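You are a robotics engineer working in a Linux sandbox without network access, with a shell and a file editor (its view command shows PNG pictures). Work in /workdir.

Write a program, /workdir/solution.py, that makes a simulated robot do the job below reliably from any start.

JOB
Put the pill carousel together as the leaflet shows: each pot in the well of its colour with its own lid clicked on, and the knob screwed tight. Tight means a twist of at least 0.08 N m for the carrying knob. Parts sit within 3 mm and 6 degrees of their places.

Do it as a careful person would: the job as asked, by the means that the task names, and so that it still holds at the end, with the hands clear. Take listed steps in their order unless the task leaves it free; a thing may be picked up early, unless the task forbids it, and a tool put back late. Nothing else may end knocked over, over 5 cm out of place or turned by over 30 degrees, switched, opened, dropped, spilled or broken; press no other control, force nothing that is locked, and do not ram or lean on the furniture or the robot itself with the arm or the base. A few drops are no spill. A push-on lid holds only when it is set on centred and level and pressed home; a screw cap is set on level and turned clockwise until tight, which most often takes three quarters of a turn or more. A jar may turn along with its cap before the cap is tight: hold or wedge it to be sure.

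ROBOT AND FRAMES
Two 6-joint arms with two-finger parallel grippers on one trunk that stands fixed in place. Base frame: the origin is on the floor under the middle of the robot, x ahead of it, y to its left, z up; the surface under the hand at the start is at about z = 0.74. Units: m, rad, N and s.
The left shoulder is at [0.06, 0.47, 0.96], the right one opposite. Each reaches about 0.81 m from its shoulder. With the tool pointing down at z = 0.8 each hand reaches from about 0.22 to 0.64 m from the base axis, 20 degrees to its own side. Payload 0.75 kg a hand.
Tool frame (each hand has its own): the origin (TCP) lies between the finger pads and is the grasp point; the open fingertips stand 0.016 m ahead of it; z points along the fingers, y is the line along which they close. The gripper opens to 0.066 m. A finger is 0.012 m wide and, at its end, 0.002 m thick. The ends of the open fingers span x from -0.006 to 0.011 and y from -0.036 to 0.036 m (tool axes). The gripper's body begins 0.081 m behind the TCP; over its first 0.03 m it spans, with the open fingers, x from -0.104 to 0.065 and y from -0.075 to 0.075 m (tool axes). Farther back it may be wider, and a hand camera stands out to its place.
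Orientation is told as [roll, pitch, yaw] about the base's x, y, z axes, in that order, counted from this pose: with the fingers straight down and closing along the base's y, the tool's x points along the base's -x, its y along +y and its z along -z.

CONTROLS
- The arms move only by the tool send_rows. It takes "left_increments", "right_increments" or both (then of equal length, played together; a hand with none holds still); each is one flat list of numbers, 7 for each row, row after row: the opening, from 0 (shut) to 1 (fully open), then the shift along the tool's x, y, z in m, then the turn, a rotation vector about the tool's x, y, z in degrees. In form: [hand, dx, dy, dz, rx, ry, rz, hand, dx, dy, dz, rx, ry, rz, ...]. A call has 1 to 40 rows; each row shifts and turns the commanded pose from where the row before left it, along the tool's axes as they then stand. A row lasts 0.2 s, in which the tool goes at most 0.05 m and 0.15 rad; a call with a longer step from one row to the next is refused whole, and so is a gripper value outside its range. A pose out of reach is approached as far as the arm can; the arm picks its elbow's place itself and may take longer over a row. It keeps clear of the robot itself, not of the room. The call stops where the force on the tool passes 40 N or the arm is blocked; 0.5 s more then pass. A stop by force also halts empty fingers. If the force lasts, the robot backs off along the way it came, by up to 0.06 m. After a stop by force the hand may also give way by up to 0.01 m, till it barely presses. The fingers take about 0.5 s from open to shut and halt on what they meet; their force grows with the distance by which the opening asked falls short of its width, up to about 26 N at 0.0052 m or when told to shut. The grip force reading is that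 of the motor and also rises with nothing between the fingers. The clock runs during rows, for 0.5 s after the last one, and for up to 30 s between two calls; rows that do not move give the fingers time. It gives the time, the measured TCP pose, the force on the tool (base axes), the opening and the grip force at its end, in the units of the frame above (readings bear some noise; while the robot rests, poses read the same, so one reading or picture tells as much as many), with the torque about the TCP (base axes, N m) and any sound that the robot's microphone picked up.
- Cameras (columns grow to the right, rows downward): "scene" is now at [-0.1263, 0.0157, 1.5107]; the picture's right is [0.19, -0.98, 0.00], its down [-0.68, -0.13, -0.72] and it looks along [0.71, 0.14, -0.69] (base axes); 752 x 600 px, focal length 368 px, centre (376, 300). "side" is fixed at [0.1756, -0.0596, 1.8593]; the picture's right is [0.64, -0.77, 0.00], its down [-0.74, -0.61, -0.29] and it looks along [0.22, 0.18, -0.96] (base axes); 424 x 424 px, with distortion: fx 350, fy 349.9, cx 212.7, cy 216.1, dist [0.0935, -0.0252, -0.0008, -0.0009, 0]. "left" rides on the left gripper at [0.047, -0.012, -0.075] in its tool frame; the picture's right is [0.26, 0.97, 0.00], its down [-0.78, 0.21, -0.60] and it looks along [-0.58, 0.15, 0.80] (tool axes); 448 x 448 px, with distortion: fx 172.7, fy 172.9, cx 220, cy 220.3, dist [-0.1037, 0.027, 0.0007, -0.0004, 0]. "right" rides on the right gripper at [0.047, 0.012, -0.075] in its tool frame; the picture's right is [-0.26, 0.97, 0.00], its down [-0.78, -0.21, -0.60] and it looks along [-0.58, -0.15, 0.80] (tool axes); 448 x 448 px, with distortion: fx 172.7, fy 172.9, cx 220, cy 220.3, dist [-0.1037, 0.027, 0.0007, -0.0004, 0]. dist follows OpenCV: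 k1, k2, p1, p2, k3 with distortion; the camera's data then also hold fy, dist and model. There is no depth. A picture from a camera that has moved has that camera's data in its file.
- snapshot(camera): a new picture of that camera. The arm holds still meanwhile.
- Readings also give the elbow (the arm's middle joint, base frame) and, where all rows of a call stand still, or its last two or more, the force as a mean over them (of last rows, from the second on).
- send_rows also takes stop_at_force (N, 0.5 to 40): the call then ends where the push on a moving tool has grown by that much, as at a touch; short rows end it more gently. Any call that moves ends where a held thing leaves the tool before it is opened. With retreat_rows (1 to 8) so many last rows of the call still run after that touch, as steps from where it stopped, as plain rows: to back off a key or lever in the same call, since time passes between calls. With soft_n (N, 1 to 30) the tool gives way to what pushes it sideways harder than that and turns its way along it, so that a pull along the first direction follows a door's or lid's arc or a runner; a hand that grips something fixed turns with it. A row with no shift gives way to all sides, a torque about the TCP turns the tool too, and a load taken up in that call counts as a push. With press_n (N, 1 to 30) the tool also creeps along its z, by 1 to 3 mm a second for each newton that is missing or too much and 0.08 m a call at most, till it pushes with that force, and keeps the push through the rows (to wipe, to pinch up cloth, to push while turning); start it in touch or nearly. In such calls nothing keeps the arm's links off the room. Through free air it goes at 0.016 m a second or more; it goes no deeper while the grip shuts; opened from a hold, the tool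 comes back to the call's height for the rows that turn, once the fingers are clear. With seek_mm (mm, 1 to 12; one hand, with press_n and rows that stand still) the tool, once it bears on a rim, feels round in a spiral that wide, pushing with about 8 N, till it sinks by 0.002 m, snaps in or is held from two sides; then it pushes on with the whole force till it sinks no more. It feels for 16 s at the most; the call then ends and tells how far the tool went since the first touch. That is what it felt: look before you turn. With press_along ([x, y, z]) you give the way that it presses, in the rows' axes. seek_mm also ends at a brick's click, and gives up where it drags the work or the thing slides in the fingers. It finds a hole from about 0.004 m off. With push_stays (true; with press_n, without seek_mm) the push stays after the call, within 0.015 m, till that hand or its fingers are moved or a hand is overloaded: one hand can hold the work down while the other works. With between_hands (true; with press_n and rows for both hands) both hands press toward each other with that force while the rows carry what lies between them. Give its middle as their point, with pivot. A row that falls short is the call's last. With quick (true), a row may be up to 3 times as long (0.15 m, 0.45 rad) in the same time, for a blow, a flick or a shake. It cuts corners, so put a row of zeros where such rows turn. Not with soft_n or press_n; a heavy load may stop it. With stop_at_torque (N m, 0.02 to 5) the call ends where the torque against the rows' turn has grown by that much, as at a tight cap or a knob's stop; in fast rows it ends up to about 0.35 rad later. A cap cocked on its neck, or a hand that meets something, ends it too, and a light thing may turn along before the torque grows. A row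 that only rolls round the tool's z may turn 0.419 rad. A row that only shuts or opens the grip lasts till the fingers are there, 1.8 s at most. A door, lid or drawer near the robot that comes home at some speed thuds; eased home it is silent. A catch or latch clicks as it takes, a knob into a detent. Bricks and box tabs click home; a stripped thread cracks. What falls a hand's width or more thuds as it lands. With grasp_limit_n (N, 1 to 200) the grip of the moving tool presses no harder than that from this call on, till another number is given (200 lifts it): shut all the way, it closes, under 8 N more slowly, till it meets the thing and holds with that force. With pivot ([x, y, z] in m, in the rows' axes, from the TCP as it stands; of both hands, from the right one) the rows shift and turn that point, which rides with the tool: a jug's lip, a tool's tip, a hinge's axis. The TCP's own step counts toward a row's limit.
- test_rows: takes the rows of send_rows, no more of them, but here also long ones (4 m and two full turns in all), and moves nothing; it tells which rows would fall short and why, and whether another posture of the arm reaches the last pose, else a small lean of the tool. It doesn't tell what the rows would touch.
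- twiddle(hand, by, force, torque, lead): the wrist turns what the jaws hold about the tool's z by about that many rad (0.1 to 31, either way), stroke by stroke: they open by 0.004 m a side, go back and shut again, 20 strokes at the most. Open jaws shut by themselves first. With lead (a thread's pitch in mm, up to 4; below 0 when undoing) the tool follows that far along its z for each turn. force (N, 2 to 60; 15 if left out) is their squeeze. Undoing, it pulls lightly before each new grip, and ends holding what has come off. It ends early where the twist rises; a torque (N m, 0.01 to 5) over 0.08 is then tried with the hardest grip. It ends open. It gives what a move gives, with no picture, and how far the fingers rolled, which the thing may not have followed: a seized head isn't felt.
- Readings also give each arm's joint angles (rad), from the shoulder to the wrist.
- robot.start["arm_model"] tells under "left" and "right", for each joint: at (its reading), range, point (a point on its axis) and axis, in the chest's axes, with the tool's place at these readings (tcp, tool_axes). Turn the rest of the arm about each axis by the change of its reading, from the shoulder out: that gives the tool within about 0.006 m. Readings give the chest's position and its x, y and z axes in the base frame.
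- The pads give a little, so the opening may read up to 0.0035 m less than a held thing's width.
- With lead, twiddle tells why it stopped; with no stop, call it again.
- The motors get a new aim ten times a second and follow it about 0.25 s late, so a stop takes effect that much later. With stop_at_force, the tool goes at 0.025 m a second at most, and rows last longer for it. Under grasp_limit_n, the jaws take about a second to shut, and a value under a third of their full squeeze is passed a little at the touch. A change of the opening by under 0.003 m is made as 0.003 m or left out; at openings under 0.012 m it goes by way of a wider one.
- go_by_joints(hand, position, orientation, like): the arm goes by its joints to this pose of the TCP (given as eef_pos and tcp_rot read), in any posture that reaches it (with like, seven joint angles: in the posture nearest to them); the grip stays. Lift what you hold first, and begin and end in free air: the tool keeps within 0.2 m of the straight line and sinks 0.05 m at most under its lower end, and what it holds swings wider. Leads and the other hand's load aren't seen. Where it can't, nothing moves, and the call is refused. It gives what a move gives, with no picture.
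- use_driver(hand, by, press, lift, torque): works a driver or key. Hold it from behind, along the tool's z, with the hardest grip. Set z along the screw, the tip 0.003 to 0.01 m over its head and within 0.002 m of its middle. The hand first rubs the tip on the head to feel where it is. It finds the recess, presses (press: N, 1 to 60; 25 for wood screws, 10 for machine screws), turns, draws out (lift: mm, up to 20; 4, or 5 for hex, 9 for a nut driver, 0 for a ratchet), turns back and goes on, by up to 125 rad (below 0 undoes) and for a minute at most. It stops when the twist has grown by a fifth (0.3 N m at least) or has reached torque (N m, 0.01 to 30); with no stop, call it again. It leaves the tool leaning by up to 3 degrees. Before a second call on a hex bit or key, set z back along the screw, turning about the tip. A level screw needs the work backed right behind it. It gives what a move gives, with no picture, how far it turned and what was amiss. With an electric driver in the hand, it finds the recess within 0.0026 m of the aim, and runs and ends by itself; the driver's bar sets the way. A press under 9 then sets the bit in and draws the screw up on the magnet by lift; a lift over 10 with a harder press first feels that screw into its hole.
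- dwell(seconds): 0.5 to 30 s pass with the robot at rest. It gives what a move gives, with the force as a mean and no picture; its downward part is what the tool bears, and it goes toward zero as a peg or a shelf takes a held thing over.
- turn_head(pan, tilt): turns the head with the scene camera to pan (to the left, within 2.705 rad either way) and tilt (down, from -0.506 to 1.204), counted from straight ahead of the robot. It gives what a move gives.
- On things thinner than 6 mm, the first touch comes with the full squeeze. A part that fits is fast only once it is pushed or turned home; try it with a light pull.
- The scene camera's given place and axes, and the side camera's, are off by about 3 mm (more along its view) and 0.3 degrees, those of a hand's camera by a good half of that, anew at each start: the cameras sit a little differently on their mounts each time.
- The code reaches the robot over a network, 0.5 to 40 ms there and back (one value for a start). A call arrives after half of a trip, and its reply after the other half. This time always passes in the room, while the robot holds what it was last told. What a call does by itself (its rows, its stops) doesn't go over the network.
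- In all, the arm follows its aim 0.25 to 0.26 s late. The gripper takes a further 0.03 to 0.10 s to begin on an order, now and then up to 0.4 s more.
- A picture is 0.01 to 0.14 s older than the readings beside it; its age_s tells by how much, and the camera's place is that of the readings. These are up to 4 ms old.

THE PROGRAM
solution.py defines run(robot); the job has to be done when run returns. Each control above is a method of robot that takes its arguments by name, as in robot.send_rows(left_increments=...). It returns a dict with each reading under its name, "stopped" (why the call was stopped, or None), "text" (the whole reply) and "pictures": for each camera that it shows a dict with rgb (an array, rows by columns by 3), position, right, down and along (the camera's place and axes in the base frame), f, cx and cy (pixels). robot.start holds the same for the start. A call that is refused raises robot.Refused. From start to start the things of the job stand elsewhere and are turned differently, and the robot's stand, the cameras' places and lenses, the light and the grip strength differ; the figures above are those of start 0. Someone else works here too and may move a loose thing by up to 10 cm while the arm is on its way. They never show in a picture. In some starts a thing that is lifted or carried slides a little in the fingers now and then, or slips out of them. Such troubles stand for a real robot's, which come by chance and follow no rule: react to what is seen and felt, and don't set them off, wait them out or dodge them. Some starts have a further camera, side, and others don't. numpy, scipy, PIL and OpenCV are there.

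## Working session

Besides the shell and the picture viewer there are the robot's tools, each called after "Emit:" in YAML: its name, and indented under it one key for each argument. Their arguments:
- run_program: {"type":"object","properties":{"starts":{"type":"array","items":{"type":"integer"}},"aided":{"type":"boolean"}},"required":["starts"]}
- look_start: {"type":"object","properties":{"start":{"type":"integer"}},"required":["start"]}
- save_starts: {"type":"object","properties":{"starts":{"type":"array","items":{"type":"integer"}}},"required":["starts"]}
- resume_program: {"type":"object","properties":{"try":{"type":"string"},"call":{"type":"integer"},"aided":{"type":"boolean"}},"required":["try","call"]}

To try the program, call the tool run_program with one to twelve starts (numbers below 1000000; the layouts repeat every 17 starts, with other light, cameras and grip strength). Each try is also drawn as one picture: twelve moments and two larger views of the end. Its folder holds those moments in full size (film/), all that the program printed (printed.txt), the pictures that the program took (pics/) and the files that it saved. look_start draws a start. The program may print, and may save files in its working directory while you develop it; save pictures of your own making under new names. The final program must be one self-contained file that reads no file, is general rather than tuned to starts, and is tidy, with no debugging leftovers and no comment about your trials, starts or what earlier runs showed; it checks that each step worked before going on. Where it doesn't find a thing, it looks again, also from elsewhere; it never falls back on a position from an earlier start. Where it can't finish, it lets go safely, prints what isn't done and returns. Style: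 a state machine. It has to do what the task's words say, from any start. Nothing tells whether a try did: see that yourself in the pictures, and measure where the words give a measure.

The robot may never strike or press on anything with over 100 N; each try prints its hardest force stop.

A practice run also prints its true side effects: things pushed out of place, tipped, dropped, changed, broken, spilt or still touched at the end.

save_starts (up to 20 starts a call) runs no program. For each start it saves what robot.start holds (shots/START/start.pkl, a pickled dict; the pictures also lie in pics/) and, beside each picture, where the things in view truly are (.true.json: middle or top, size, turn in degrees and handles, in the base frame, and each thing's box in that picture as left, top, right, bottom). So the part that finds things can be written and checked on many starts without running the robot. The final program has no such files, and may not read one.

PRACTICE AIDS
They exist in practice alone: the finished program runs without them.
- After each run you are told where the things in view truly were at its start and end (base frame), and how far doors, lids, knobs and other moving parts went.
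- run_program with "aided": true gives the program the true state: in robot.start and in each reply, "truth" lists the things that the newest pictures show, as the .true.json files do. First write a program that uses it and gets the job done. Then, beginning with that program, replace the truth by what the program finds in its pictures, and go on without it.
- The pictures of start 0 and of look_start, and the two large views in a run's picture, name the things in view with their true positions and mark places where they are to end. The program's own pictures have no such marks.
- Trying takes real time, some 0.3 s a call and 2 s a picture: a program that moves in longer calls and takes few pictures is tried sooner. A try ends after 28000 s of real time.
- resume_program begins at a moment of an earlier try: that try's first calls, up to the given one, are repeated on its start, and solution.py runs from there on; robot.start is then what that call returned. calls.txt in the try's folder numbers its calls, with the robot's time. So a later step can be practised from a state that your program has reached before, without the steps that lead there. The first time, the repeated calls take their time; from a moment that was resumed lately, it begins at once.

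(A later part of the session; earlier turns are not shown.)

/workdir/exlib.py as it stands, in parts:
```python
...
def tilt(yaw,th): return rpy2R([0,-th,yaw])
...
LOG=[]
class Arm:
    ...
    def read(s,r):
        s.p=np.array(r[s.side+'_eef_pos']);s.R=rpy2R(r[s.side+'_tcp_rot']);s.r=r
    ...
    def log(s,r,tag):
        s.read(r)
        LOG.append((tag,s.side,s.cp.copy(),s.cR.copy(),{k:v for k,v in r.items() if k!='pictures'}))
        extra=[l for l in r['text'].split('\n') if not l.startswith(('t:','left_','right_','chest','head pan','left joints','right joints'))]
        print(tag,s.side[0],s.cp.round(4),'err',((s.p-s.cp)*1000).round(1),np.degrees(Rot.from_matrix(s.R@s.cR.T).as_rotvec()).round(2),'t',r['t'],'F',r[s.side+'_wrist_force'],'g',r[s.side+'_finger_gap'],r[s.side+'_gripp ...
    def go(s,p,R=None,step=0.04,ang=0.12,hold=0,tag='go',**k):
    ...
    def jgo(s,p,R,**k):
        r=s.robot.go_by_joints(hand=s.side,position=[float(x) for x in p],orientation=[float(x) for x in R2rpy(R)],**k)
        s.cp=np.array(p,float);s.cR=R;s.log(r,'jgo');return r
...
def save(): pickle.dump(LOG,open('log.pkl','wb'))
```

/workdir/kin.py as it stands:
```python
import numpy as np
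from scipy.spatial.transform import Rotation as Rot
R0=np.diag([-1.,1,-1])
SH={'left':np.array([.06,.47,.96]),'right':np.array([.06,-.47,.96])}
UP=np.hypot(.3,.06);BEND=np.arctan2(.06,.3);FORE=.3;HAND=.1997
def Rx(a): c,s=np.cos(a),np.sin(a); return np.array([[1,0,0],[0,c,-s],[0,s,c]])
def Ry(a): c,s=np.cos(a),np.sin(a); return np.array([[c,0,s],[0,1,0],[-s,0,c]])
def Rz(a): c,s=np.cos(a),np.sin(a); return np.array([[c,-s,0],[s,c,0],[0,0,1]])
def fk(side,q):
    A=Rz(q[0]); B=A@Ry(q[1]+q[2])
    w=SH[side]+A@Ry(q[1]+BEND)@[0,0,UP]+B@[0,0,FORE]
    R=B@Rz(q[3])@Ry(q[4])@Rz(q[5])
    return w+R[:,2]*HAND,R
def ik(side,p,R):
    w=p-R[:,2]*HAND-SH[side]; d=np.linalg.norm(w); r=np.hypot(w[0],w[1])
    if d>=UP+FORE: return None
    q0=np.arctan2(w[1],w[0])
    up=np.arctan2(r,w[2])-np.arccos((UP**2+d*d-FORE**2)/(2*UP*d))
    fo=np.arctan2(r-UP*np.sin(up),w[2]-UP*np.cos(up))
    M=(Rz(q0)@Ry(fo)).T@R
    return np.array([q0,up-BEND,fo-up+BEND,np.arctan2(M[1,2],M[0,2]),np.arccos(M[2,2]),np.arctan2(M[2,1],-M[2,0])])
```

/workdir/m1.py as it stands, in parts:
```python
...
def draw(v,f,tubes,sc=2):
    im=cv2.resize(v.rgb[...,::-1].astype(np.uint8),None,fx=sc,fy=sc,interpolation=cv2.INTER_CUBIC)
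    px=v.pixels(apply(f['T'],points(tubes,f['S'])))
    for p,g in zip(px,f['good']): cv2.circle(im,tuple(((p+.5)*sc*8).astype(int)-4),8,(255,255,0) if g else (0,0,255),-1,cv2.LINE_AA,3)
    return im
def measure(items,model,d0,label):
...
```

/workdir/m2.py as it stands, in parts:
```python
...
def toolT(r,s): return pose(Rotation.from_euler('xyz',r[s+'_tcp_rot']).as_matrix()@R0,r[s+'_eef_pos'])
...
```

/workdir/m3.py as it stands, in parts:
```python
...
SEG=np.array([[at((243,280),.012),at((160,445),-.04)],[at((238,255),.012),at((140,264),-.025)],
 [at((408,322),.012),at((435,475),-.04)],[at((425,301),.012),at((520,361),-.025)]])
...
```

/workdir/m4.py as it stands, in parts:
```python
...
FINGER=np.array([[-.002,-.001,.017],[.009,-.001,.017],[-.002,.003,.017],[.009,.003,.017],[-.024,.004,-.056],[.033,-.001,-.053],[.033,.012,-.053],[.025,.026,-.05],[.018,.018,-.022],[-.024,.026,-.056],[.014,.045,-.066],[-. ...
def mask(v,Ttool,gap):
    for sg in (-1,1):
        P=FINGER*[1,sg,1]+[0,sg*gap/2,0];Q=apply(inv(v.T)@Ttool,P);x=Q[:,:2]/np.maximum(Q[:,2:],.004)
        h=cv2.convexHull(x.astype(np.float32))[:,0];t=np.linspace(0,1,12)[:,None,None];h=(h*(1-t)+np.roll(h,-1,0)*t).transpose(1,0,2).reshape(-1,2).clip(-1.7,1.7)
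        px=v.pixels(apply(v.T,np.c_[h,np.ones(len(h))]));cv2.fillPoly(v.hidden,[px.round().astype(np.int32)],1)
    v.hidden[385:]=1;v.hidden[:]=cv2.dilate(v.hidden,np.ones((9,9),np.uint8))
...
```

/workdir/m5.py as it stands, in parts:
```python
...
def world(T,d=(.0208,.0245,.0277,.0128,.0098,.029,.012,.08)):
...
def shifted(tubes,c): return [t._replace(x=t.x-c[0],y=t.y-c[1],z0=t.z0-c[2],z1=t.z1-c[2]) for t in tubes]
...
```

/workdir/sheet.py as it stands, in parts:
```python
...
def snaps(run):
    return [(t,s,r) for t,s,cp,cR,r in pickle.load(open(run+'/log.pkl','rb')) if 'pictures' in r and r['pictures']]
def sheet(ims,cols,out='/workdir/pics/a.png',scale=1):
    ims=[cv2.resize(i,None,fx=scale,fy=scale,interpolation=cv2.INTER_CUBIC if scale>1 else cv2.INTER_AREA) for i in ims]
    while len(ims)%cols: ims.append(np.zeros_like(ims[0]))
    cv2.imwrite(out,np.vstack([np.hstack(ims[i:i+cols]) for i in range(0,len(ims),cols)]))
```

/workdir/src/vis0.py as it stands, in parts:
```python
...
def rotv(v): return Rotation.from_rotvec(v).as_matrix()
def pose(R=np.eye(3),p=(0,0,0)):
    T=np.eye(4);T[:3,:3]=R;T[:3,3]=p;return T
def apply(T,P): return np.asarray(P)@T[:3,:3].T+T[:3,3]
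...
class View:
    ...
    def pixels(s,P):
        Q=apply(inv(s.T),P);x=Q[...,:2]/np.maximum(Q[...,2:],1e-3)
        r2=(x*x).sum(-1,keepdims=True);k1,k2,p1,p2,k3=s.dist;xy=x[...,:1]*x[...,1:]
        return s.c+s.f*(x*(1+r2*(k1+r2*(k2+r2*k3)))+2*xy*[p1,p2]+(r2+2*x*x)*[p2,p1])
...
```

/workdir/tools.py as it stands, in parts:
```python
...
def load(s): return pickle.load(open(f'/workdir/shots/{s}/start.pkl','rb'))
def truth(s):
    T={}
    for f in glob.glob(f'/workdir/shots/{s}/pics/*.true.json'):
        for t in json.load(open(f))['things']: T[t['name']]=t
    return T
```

```bash
cd /workdir; cat > m6.py <<'E'
from m4 import *
from kin import *
np.set_printoptions(precision=1)
D=pickle.load(open('poses.pkl','rb'))
def grav(q):
    e=UP*np.sin(q[1]+BEND);f=FORE*np.sin(q[1]+q[2]);B=Ry(q[1]+q[2]);z=(B@Rz(q[3])@Ry(q[4]))[:,2]
    return np.array([0,(1.9*e+1.3*f+.1*z[0])/.8,(1.3*f+.1*z[0])/.4,0,z[0]*np.cos(q[3]),0])
def model(side,q,x):
    p,R=fk(side,q+x[:6]+x[6:12]*grav(q))
    T=pose(R,p);B=pose(rotv(x[12:15]),x[15:18]*.3);S=pose(p=SH[side])
    return S@B@inv(S)@T@pose(rotv(x[18:21]),x[21:24]*.3)
for name,free in (('off',range(6)),('off+grav',range(12)),('off+tool',[*range(6),*range(18,24)]),('off+grav+toolp',[*range(12),21,22,23]),('off+grav+toolp+basep',[*range(12),15,16,17,21,22,23]),('off+grav+tool',[*range(12),*range(18,24)]),('all',range(24))):
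  for run in list(D):
    for side in ('left','right'):
        d=[e for e in D[run] if e[0]==side];free=list(free)
        def err(y):
            x=np.zeros(24);x[free]=y;o=[]
            for s,Tt,true,H,q in d:
                M=model(side,q,x);o.append(np.r_[Rotation.from_matrix(true[:3,:3]@M[:3,:3].T).as_rotvec(),true[:3,3]-M[:3,3]])
            return np.array(o)
        W=[np.linalg.cholesky(np.linalg.inv(np.linalg.inv(e[3])+np.diag([.002]*3+[.0005]*3)**2)).T for e in d]
        r=least_squares(lambda y:np.r_[np.concatenate([w@e for w,e in zip(W,err(y))]),y/.05],np.zeros(len(free)),loss='soft_l1')
        e=err(r.x);print('%-20s'%name,side[0],'rot',np.degrees(e[:,:3].std(0)).round(2).tolist(),'pos',(e[:,3:]**2).mean(0)**.5*1e3,np.round(r.x*1e3).astype(int))
E
python3 m6.py
```

```text
off                  l rot [0.31, 0.25, 0.2] pos [1.3 1.  1. ] [ 19 -16  12 -40  -1  39]
off                  r rot [0.26, 1.2, 0.36] pos [0.8 0.7 0.7] [ 22  -2   8 -45 -33 -44]
off                  l rot [0.26, 0.24, 0.18] pos [1.3 1.5 1.1] [ 14 -13   8 -40  -1  29]
off                  r rot [0.25, 1.23, 0.3] pos [0.9 1.1 0.7] [ 26   0   2 -44 -34 -38]
off+grav             l rot [0.29, 0.29, 0.2] pos [1.1 1.  0.9] [ 19 -22  10 -41  -4  39   0   6   6   0  -3   0]
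off+grav             r rot [0.25, 1.28, 0.36] pos [0.6 0.3 0.6] [ 22   1 -11 -46 -35 -43   0  -4  24   0   7   0]
off+grav             l rot [0.26, 0.26, 0.18] pos [1.3 1.5 1.1] [ 14 -17   8 -40  -2  29   0   5   1   0   0   0]
off+grav             r rot [0.28, 1.31, 0.29] pos [0.7 0.7 0.6] [ 26   5 -18 -45 -35 -38   0  -5  25   0   6   0]
off+tool             l rot [0.29, 0.26, 0.21] pos [0.8 0.8 0.9] [ 13  -9  11 -40   0  17   0 -12  17  -3   8  -7]
off+tool             r rot [0.23, 1.18, 0.35] pos [1.1 0.3 0.7] [  9   1   4 -45 -21 -29  -1 -13 -29  -7  23  -3]
off+tool             l rot [0.26, 0.25, 0.18] pos [1.1 1.4 1.1] [ 13  -8   8 -39   0  14   0  -7  14  -4   1  -6]
off+tool             r rot [0.25, 1.2, 0.29] pos [1.4 0.4 0.7] [  7   4  -2 -43 -24 -29  -1 -10 -29  -6  33  -4]
off+grav+toolp       l rot [0.29, 0.28, 0.2] pos [1.1 0.8 0.9] [ 14 -21   9 -40  -3  34   0   8   1   0  -2   0   4   8   0]
off+grav+toolp       r rot [0.25, 1.28, 0.35] pos [0.8 0.2 0.4] [ 13  -4  -8 -45 -37 -53   0  -5  28   0   8   0  -4  15   5]
off+grav+toolp       l rot [0.27, 0.25, 0.18] pos [1.3 1.5 1.1] [ 13 -12   5 -40  -2  28   0   2   2   0  -4   0   1   1  -3]
off+grav+toolp       r rot [0.28, 1.27, 0.29] pos [1.  0.3 0.4] [ 11   7 -17 -43 -37 -54   0  -8  27   0   1   0  -5  26  -2]
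off+grav+toolp+basep l rot [0.29, 0.27, 0.2] pos [0.6 0.8 0.9] [ 14 -23  11 -40  -2  34   0   8   0   0  -7   0   1   7 -13   0   1 -10]
off+grav+toolp+basep r rot [0.23, 1.22, 0.35] pos [0.7 0.3 0.4] [ 15  11  -2 -45 -43 -51   0  -6  13   0   8   0 -12   5  19  -1   0   8]
off+grav+toolp+basep l rot [0.27, 0.26, 0.18] pos [1.1 1.3 1.1] [ 13 -15   8 -39  -2  28   0   3   2   0  -6   0   3   3  -7   0  -3  -8]
off+grav+toolp+basep r rot [0.22, 1.16, 0.29] pos [0.8 0.2 0.3] [ 11  36  -5 -43 -52 -53   0 -13   3   0  -1   0 -18  12  37   4   5   3]
off+grav+tool        l rot [0.29, 0.25, 0.21] pos [0.6 0.8 0.9] [ 13  -1   5 -40  -1  17   0  -9  11   0  -6   0   0 -13  17  -5   9 -10]
off+grav+tool        r rot [0.25, 1.27, 0.35] pos [0.9 0.2 0.4] [ 12  -5  -8 -45 -24 -27   0  -5  28   0   8   0   0 -13 -27 -12  17   5]
off+grav+tool        l rot [0.27, 0.24, 0.18] pos [1.1 1.4 1.1] [ 13  -2   4 -39  -1  14   0  -6   7   0  -5   0   0  -7  14  -4   1  -8]
off+grav+tool        r rot [0.28, 1.26, 0.29] pos [1.1 0.3 0.4] [ 10   7 -16 -43 -27 -27   0  -8  26   0   1   0   0 -10 -27 -10  27  -2]
all                  l rot [0.29, 0.25, 0.2] pos [0.5 0.8 0.7] [  6   3   3 -40  -1  17   0  -8   8   0  -5   0  -3   0   6   1   8   2  -2 -13  17  -5   3  -8]
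all                  r rot [0.19, 1.0, 0.38] pos [0.9 0.5 0.6] [  8   1  -3 -42 -32 -25   0 -21  22   0   3   0 -32  21   8  -9  19  49  -1 -31 -25 -11  -8   9]
all                  l rot [0.27, 0.25, 0.18] pos [1.1 1.3 1. ] [  6   5   2 -39  -1  14   0  -8   7   0  -3   0  -3  -2   6   1   5   4  -2  -9  14  -4  -2  -6]
all                  r rot [0.2, 0.95, 0.33] pos [1.  0.5 0.3] [  7  29  -6 -40 -44 -25   0 -27  12   0  -5   0 -31  18   7 -17  27  69  -1 -29 -25  -4  -9   5]
```

```bash
cd /workdir; cat > m7.py <<'E'
from m5 import *
T=truth(9);out=[]
S=snaps('runs/005_start9')
for t,s,r in [S[i] for i in (0,3,13,19,21,22)]:
    v=View(r['pictures'][s]);Tt=toolT(r['last'],s);mask(v,Tt,.066);c=Tt[:3,3]
    tubes=shifted(world(T),c)
    f=fit(v,pose(p=c),tubes,shift=14);f=fit(v,f['T'],tubes,shift=0)
    out.append(draw(v,f,tubes,1.3)[:400])
sheet(out,3)
E
python3 m7.py
```

```text
(no output)
```

View /workdir/pics/a.png

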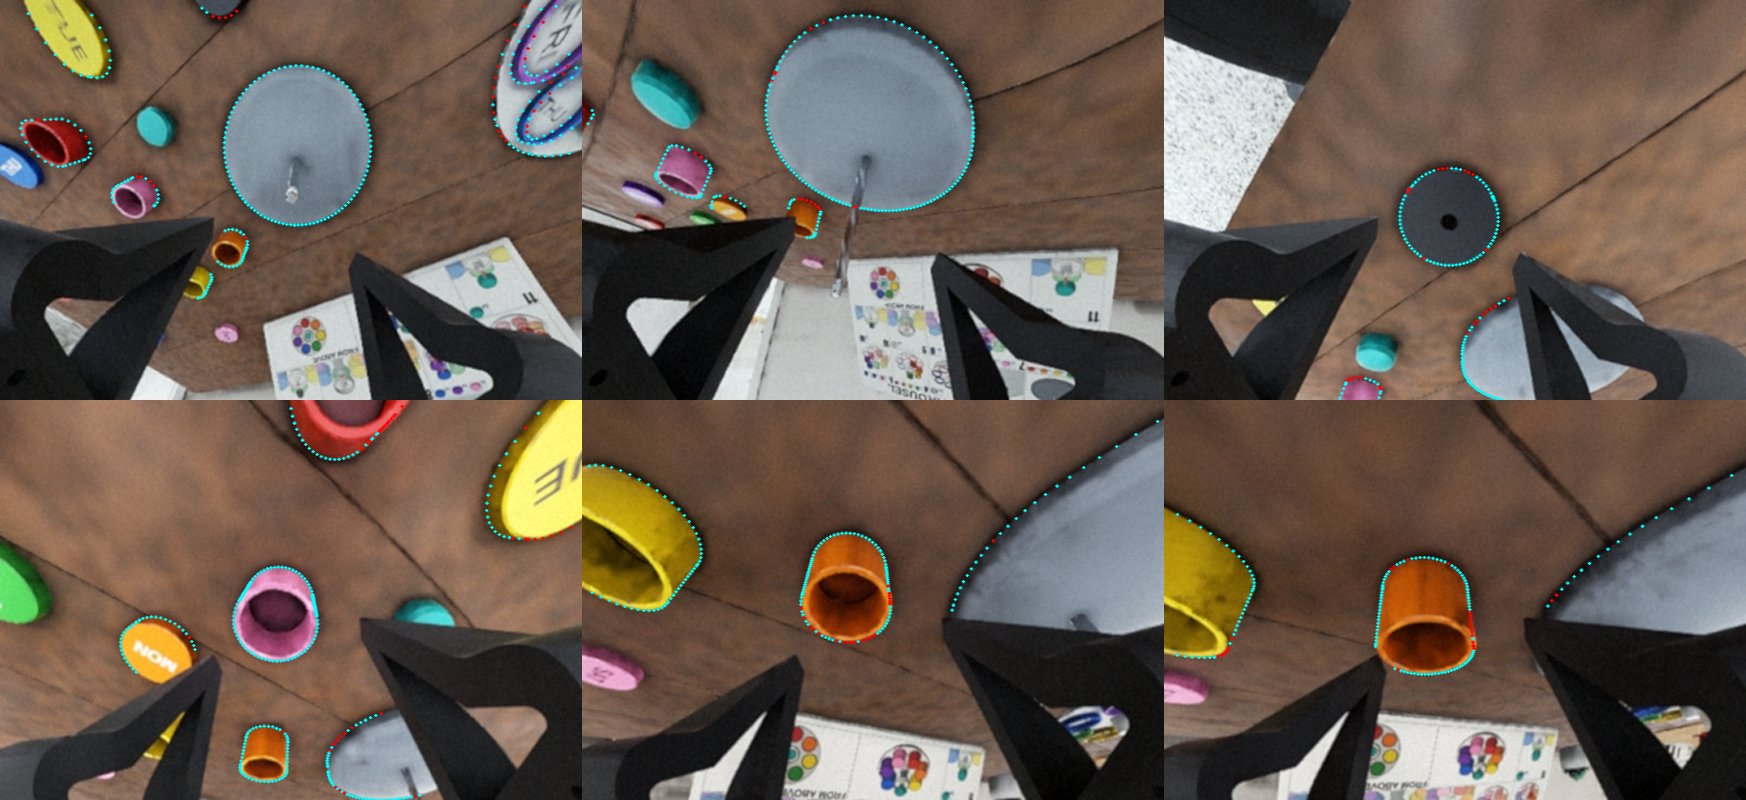

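```bash
cd /workdir; cat > m8.py <<'E'
from m5 import *
T=truth(9)
def mod(d): return world(T,tuple(d[:7])+(.08,))+[Tube('teal',d[7],.74,.74+d[8],0,d[9],d[10])]
for run in ('runs/005_start9',):
    items=[];S=snaps(run)[:-2]
    C=np.array([.4,0.05,.74])
    for t,s,r in S:
        v=View(r['pictures'][s]);Tt=toolT(r['last'],s);mask(v,Tt,.066);c=Tt[:3,3]
        f=fit(v,pose(p=c),shifted(world(T),c),shift=14)
        items.append((v,f['T']@pose(p=C-c),dict(shift=0,move=.02)))
    d,F=measure(items,lambda d:shifted(mod(d),C),[.0208,.0245,.0277,.0128,.0098,.029,.012,.02,.018,.385,-.027],'pot lid ring long short dish footh knob r h x y')
    out=[]
    def crop(i,P,w,circles):
        v=items[i][0];Tw=F[i]['T']@pose(p=-C);c=v.pixels(apply(Tw,P)).round().astype(int);k=448/(2*w)
        M=np.array([[k,0,224-k*c[0]],[0,k,224-k*c[1]]]);im=cv2.warpAffine((255*(v.rgb[...,::-1]/255)**.7).astype(np.uint8),M,(448,448),flags=cv2.INTER_CUBIC)
        a=np.linspace(0,2*np.pi,24)
        for r,z in circles:
            for p in v.pixels(apply(Tw,np.c_[P[0]+r*np.cos(a),P[1]+r*np.sin(a),z+0*a])): cv2.circle(im,tuple((M@[*p,1]).round().astype(int)),1,(0,0,255),-1)
        out.append(im[::-1,::-1])
    crop(2,(.487,.081,.864),22,[(.004,.871),(.004,.859)]);crop(1,(.487,.081,.864),22,[(.004,.871),(.004,.859)]);crop(2,(.487,.081,.76),30,[(.004,.752)])
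    crop(6,(.521,.376,.76),35,[(.015,.768),(.015,.7445),(.0045,.768)]);crop(10,(.319,.321,.75),25,[(.009,.754),(.0045,.754)]);crop(12,(.302,.212,.78),25,[(.0128,.78),(.0045,.78)])
    crop(14,(.332,.089,.748),25,[(.0045,.748)]);crop(18,(d[9],d[10],.75),40,[(d[7],.74),(d[7],.74+d[8])])
    sheet(out,4)
E
python3 m8.py
```

```text
pot lid ring long short dish footh knob r h x y [ 20.8   24.46  27.05  12.91   9.87  28.9   11.33  17.2   16.02 383.51 -37.1 ] q [0.86 0.94 0.87 0.9  0.84 0.88 0.74 0.79 0.77 0.85 0.82 0.82 0.77 0.76 0.78 0.76 0.72 0.75 0.7  0.87 0.82 0.88 0.86] med 0.35
```

View /workdir/pics/a.png

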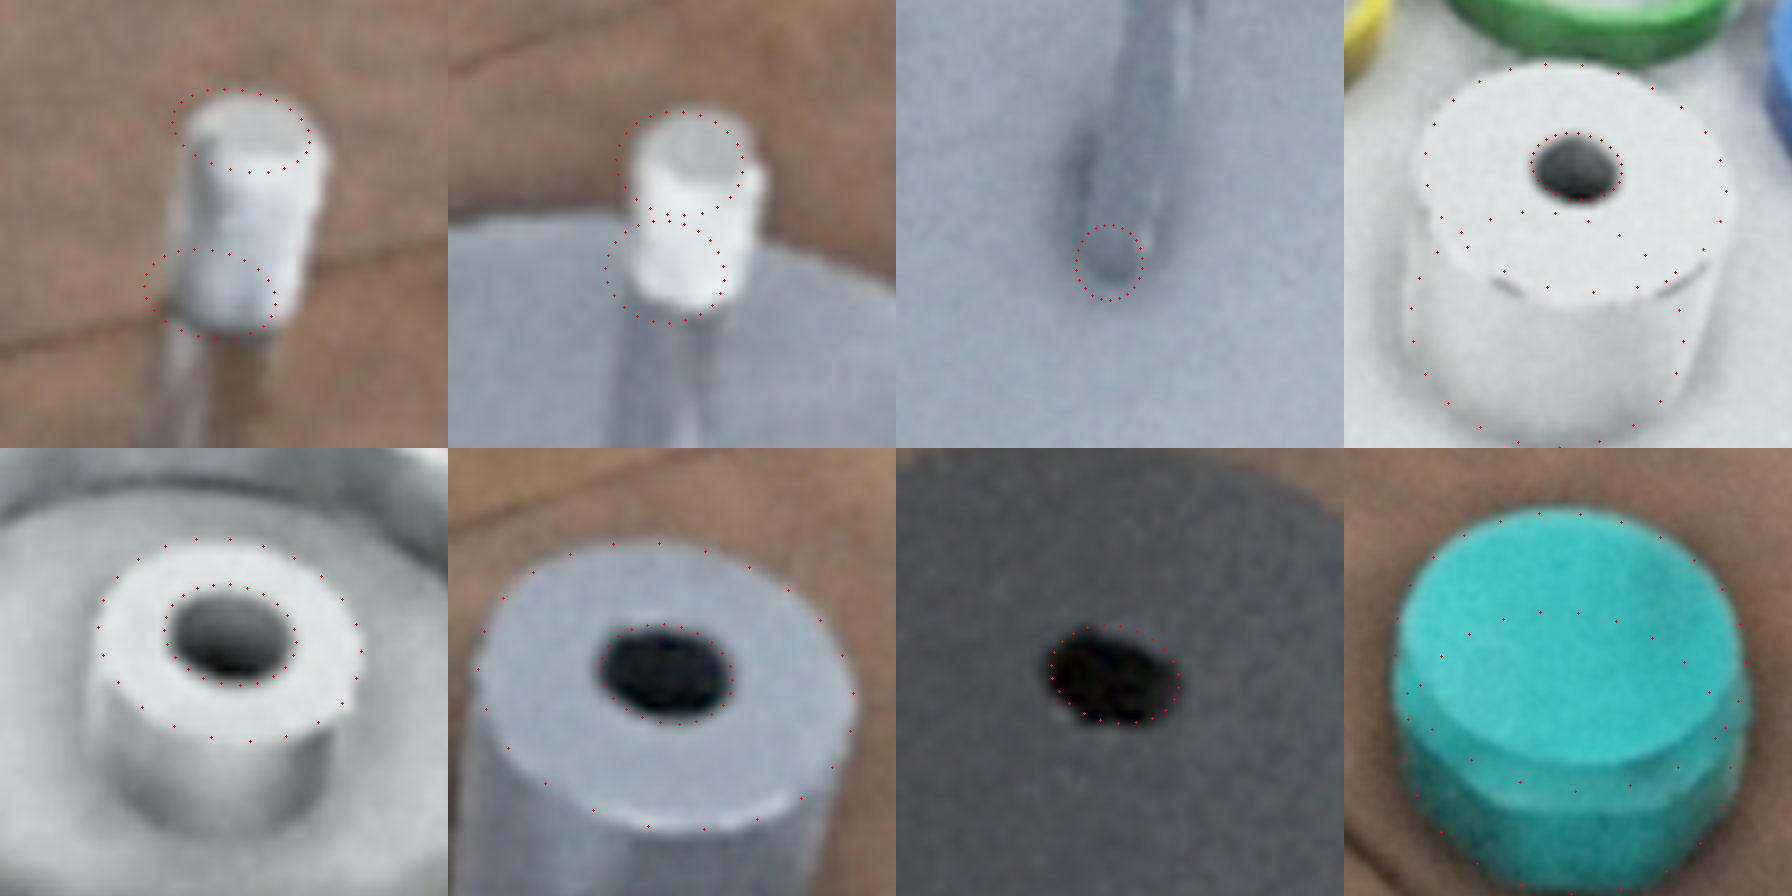

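```bash
cd /workdir
cat kin.py exlib.py > solution.py; cat >> solution.py <<'E'
def run(robot):
    rng=np.random.default_rng(1)
    A=[Arm(robot,'left'),Arm(robot,'right')]
    for a in A:
        a.jgo(SH[a.side]+[.3,0,.05],tilt(0,0))
    for r,z,th in ((.3,.85,0),(.45,.85,.1),(.56,.86,0.0),(.6,.87,.35),(.56,.93,.1),(.68,.88,.7)):
        q0={a.side:ik(a.side,SH[a.side]*[1,1,0]+[r,0,z],tilt(0,th)) for a in A}
        qs=[]
        for k in range(7):
            d=rng.choice([-1,1],6)*np.array([.02,.03,.03,.02,.02,.02])*rng.uniform(.6,1.3,6)
            rows={};n=(1,2,4)[k%3]
            for a in A:
                if k==0: a.q=q0[a.side]
                else: a.q=a.q+d*(1 if k%2 else -np.sign((a.q-q0[a.side])*d))
                p,R=fk(a.side,a.q)
                rows[a.side+'_increments']=a.rows(p,R,step=.04 if k==0 else .999*0+np.linalg.norm(p-a.cp)/n*1.01,ang=.14);a.cp=p;a.cR=R
            m=max(len(v) for v in rows.values())
            rows={k_:v+[1,0,0,0,0,0,0]*((m-len(v))//7) for k_,v in rows.items()}
            rr=robot.send_rows(**rows)
            for a in A:
                a.read(rr);LOG.append(('n%d'%(n if k else 0),a.side,a.cp.copy(),a.cR.copy(),{k:v for k,v in rr.items() if k!='pictures'}))
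    save()
E
sed -i 's/^        print(tag,s.side/        0 and print(tag,s.side/' solution.py
```

```text
(no output)
```

Emit:
run_program:
  starts: [9,3]

```text
start 9: the program ran to its end; ended at 48 s after 44 calls; force stops 0; side effects: none; picture: runs/006_start9/film.png
truly, at the start (base frame, m): carousel foot middle [0.487, 0.081, 0.806], turned 180.0 degrees; glide ring middle [0.332, 0.089, 0.744], turned 49.0 degrees; carousel turntable middle [0.521, 0.376, 0.754], turned -117.0 degrees; red pill pot middle [0.336, -0.146, 0.757], turned 145.0 degrees; orange pill pot middle [0.545, -0.054, 0.757], turned 95.0 degrees; yellow pill pot middle [0.571, -0.149, 0.757], turned -53.0 degrees; green pill pot middle [0.315, -0.443, 0.757], turned 167.0 degrees; blue pill pot middle [0.65, -0.372, 0.757], turned -29.0 degrees; purple pill pot middle [0.578, -0.369, 0.757], turned -89.0 degrees; pink pill pot middle [0.424, -0.118, 0.757], turned 43.0 degrees; long column middle [0.302, 0.212, 0.76], turned 58.0 degrees; dose dish middle [0.319, 0.321, 0.747], turned 65.0 degrees; short column middle [0.29, 0.39, 0.746], turned 73.0 degrees; red pot lid middle [0.463, -0.45, 0.746], turned 131.0 degrees; orange pot lid middle [0.5, -0.171, 0.746], turned -96.0 degrees; yellow pot lid middle [0.3, -0.05, 0.746], turned -19.0 degrees
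truly, at the end (base frame, m): carousel foot middle [0.487, 0.081, 0.806], turned 180.0 degrees; glide ring middle [0.332, 0.089, 0.744], turned 49.0 degrees; carousel turntable middle [0.521, 0.376, 0.754], turned -117.0 degrees; red pill pot middle [0.336, -0.146, 0.757], turned 145.0 degrees; orange pill pot middle [0.545, -0.054, 0.757], turned 95.0 degrees; yellow pill pot middle [0.571, -0.149, 0.757], turned -53.0 degrees; green pill pot middle [0.315, -0.443, 0.757], turned 167.0 degrees; blue pill pot middle [0.65, -0.372, 0.757], turned -29.0 degrees; purple pill pot middle [0.578, -0.369, 0.757], turned -89.0 degrees; pink pill pot middle [0.424, -0.118, 0.757], turned 43.0 degrees; long column middle [0.302, 0.212, 0.76], turned 58.0 degrees; dose dish middle [0.319, 0.321, 0.747], turned 65.0 degrees; short column middle [0.29, 0.39, 0.746], turned 73.0 degrees; red pot lid middle [0.463, -0.45, 0.746], turned 131.0 degrees; orange pot lid middle [0.5, -0.171, 0.746], turned -96.0 degrees; yellow pot lid middle [0.3, -0.05, 0.746], turned -19.0 degrees

start 3: the program ran to its end; ended at 47 s after 44 calls; force stops 0; side effects: none; picture: runs/006_start3/film.png
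truly, at the start (base frame, m): carousel foot middle [0.491, -0.096, 0.806], turned -91.0 degrees; glide ring middle [0.36, 0.035, 0.744], turned 176.0 degrees; carousel turntable middle [0.543, 0.2, 0.754], turned 113.0 degrees; red pill pot middle [0.631, -0.09, 0.757], turned -173.0 degrees; orange pill pot middle [0.443, -0.361, 0.757], turned 173.0 degrees; yellow pill pot middle [0.402, -0.29, 0.757], turned -83.0 degrees; green pill pot middle [0.523, -0.403, 0.757], turned 100.0 degrees; blue pill pot middle [0.521, -0.22, 0.757], turned 17.0 degrees; purple pill pot middle [0.599, -0.228, 0.757], turned -98.0 degrees; pink pill pot middle [0.482, -0.541, 0.757], turned -94.0 degrees; long column middle [0.362, -0.093, 0.76], turned -67.0 degrees; dose dish middle [0.368, 0.123, 0.747], turned -90.0 degrees; short column middle [0.279, 0.34, 0.746], turned 12.0 degrees; red pot lid middle [0.371, -0.544, 0.746], turned -172.0 degrees; orange pot lid middle [0.404, -0.438, 0.746], turned -172.0 degrees; yellow pot lid middle [0.289, -0.188, 0.746], turned 104.0 degrees
truly, at the end (base frame, m): carousel foot middle [0.491, -0.096, 0.806], turned -91.0 degrees; glide ring middle [0.36, 0.035, 0.744], turned 176.0 degrees; carousel turntable middle [0.543, 0.2, 0.754], turned 113.0 degrees; red pill pot middle [0.631, -0.09, 0.757], turned -173.0 degrees; orange pill pot middle [0.443, -0.361, 0.757], turned 173.0 degrees; yellow pill pot middle [0.402, -0.29, 0.757], turned -83.0 degrees; green pill pot middle [0.523, -0.403, 0.757], turned 100.0 degrees; blue pill pot middle [0.521, -0.22, 0.757], turned 17.0 degrees; purple pill pot middle [0.599, -0.228, 0.757], turned -98.0 degrees; pink pill pot middle [0.506, -0.618, 0.757], turned -98.0 degrees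; long column middle [0.362, -0.093, 0.76], turned -67.0 degrees; dose dish middle [0.368, 0.123, 0.747], turned -90.0 degrees; short column middle [0.279, 0.34, 0.746], turned 12.0 degrees; red pot lid middle [0.371, -0.544, 0.746], turned -172.0 degrees; orange pot lid middle [0.404, -0.438, 0.746], turned -172.0 degrees; yellow pot lid middle [0.289, -0.188, 0.746], turned 104.0 degrees
```

```bash
cd /workdir; cat > m9.py <<'E'
from m6 import grav
E
cat > m9.py <<'E'
from kin import *
import pickle,glob
np.set_printoptions(suppress=True,linewidth=200,precision=1)
def rpy2R(r): return Rot.from_euler('xyz',r).as_matrix()@R0
def feat(q):
    e=UP*np.sin(q[1]+BEND);f=FORE*np.sin(q[1]+q[2]);z=(Ry(q[1]+q[2])@Rz(q[3])@Ry(q[4]))[:,2]
    return e,f,z[0]
for run in sorted(glob.glob('runs/006*')):
  L=pickle.load(open(run+'/log.pkl','rb'))
  for side in ('left','right'):
    X=[];last=None
    for tag,s,cp,cR,r in L:
        if s!=side: continue
        qm=ik(s,np.array(r[s+'_eef_pos']),rpy2R(r[s+'_tcp_rot']));qc=ik(s,cp,cR)
        if 'fall' in r['text'] or 'reach' in r['text']: print(r['text'][-200:])
        if last is not None and qm is not None: X.append(np.r_[(qc-qm)*1e3,(qm-last)*1e3,feat(qm),int(tag[1])])
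        last=qm
    X=np.array(X);print(run,side)
    for j in range(6):
        m=abs(X[:,6+j])>3;sg=np.sign(X[m,6+j]);e,f,z=X[m,12:15].T
        t={1:1.5*e+f+.15*z,2:f+.15*z,4:z}.get(j)
        A=np.c_[sg*0+1,sg] if t is None else np.c_[sg*0+1,sg,t,t*sg]
        c=np.linalg.lstsq(A,X[m,j],rcond=None)[0];res=X[m,j]-A@c
        print(' j',j,m.sum(),c,'rms %.1f'%res.std(),[ '%.1f'%(res*sg)[X[m,15]==n].mean() for n in (0,1,2,4) if (X[m,15]==n).any()])
E
python3 m9.py
```

```text
runs/006_start3 left
 j 0 36 [-0.   2.7] rms 2.5 ['-4.3', '0.5', '-1.0', '0.7']
 j 1 25 [  0.6   6.3 -33.3  12.9] rms 5.8 ['1.6', '-5.1', '1.2', '1.0']
 j 2 41 [ -7.6  12.4  -5.8 -14.4] rms 5.0 ['5.9', '-0.4', '-1.5', '-1.2']
 j 3 38 [0.3 3.6] rms 2.9 ['-2.9', '1.5', '-0.4', '-0.3']
 j 4 41 [ 0.9  3.8 -5.8 -5.1] rms 4.3 ['4.6', '-0.1', '-1.3', '-0.9']
 j 5 40 [0.2 2.6] rms 3.8 ['-1.3', '0.9', '1.1', '-1.3']
runs/006_start3 right
 j 0 39 [-0.4  1.9] rms 2.1 ['-1.0', '0.1', '-0.7', '0.9']
 j 1 23 [  4.8   0.4 -41.8  24.3] rms 2.2 ['1.6', '0.9', '-1.0', '-1.0']
 j 2 41 [-12.8   9.8  24.1 -12.1] rms 6.4 ['4.4', '-1.1', '-1.6', '0.6']
 j 3 39 [0.3 3. ] rms 2.5 ['-1.5', '-0.2', '0.2', '0.4']
 j 4 41 [ -0.6   5.4 -12.1  -2.7] rms 4.8 ['4.7', '0.4', '0.0', '-2.7']
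 j 5 38 [-0.1  2.7] rms 4.2 ['1.7', '1.1', '-0.6', '-1.1']
runs/006_start9 left
 j 0 40 [0.1 1.3] rms 1.9 ['-0.1', '-0.3', '-0.5', '0.8']
 j 1 22 [ -0.8   4.3 -31.1  15.6] rms 2.5 ['0.6', '0.4', '-0.9', '0.1']
 j 2 41 [-10.   12.2  12.3 -17.7] rms 5.7 ['4.3', '-0.2', '-2.1', '0.2']
 j 3 37 [-0.6  2.6] rms 3.0 ['-0.6', '0.8', '0.4', '-1.2']
 j 4 39 [-0.7  5.6 -7.3 -5.4] rms 3.8 ['3.2', '-0.9', '0.6', '-1.3']
 j 5 40 [-0.   0.2] rms 3.7 ['-2.1', '0.6', '-1.1', '1.2']
runs/006_start9 right
 j 0 38 [0.1 1.8] rms 1.6 ['-0.9', '-0.2', '-0.5', '0.9']
 j 1 25 [  0.1   8.4 -33.2   5.1] rms 8.3 ['4.3', '-3.4', '-3.1', '1.8']
 j 2 39 [-6.7  4.8 -0.8  6.1] rms 4.9 ['2.3', '-0.0', '0.1', '-1.3']
 j 3 36 [-0.1  2.9] rms 3.0 ['-2.0', '0.0', '0.9', '-0.5']
 j 4 39 [ -0.5   3.6 -10.2   3. ] rms 4.1 ['1.6', '1.4', '-1.4', '-1.1']
 j 5 38 [0.8 2.2] rms 3.9 ['-1.7', '0.6', '1.3', '-1.4']
```

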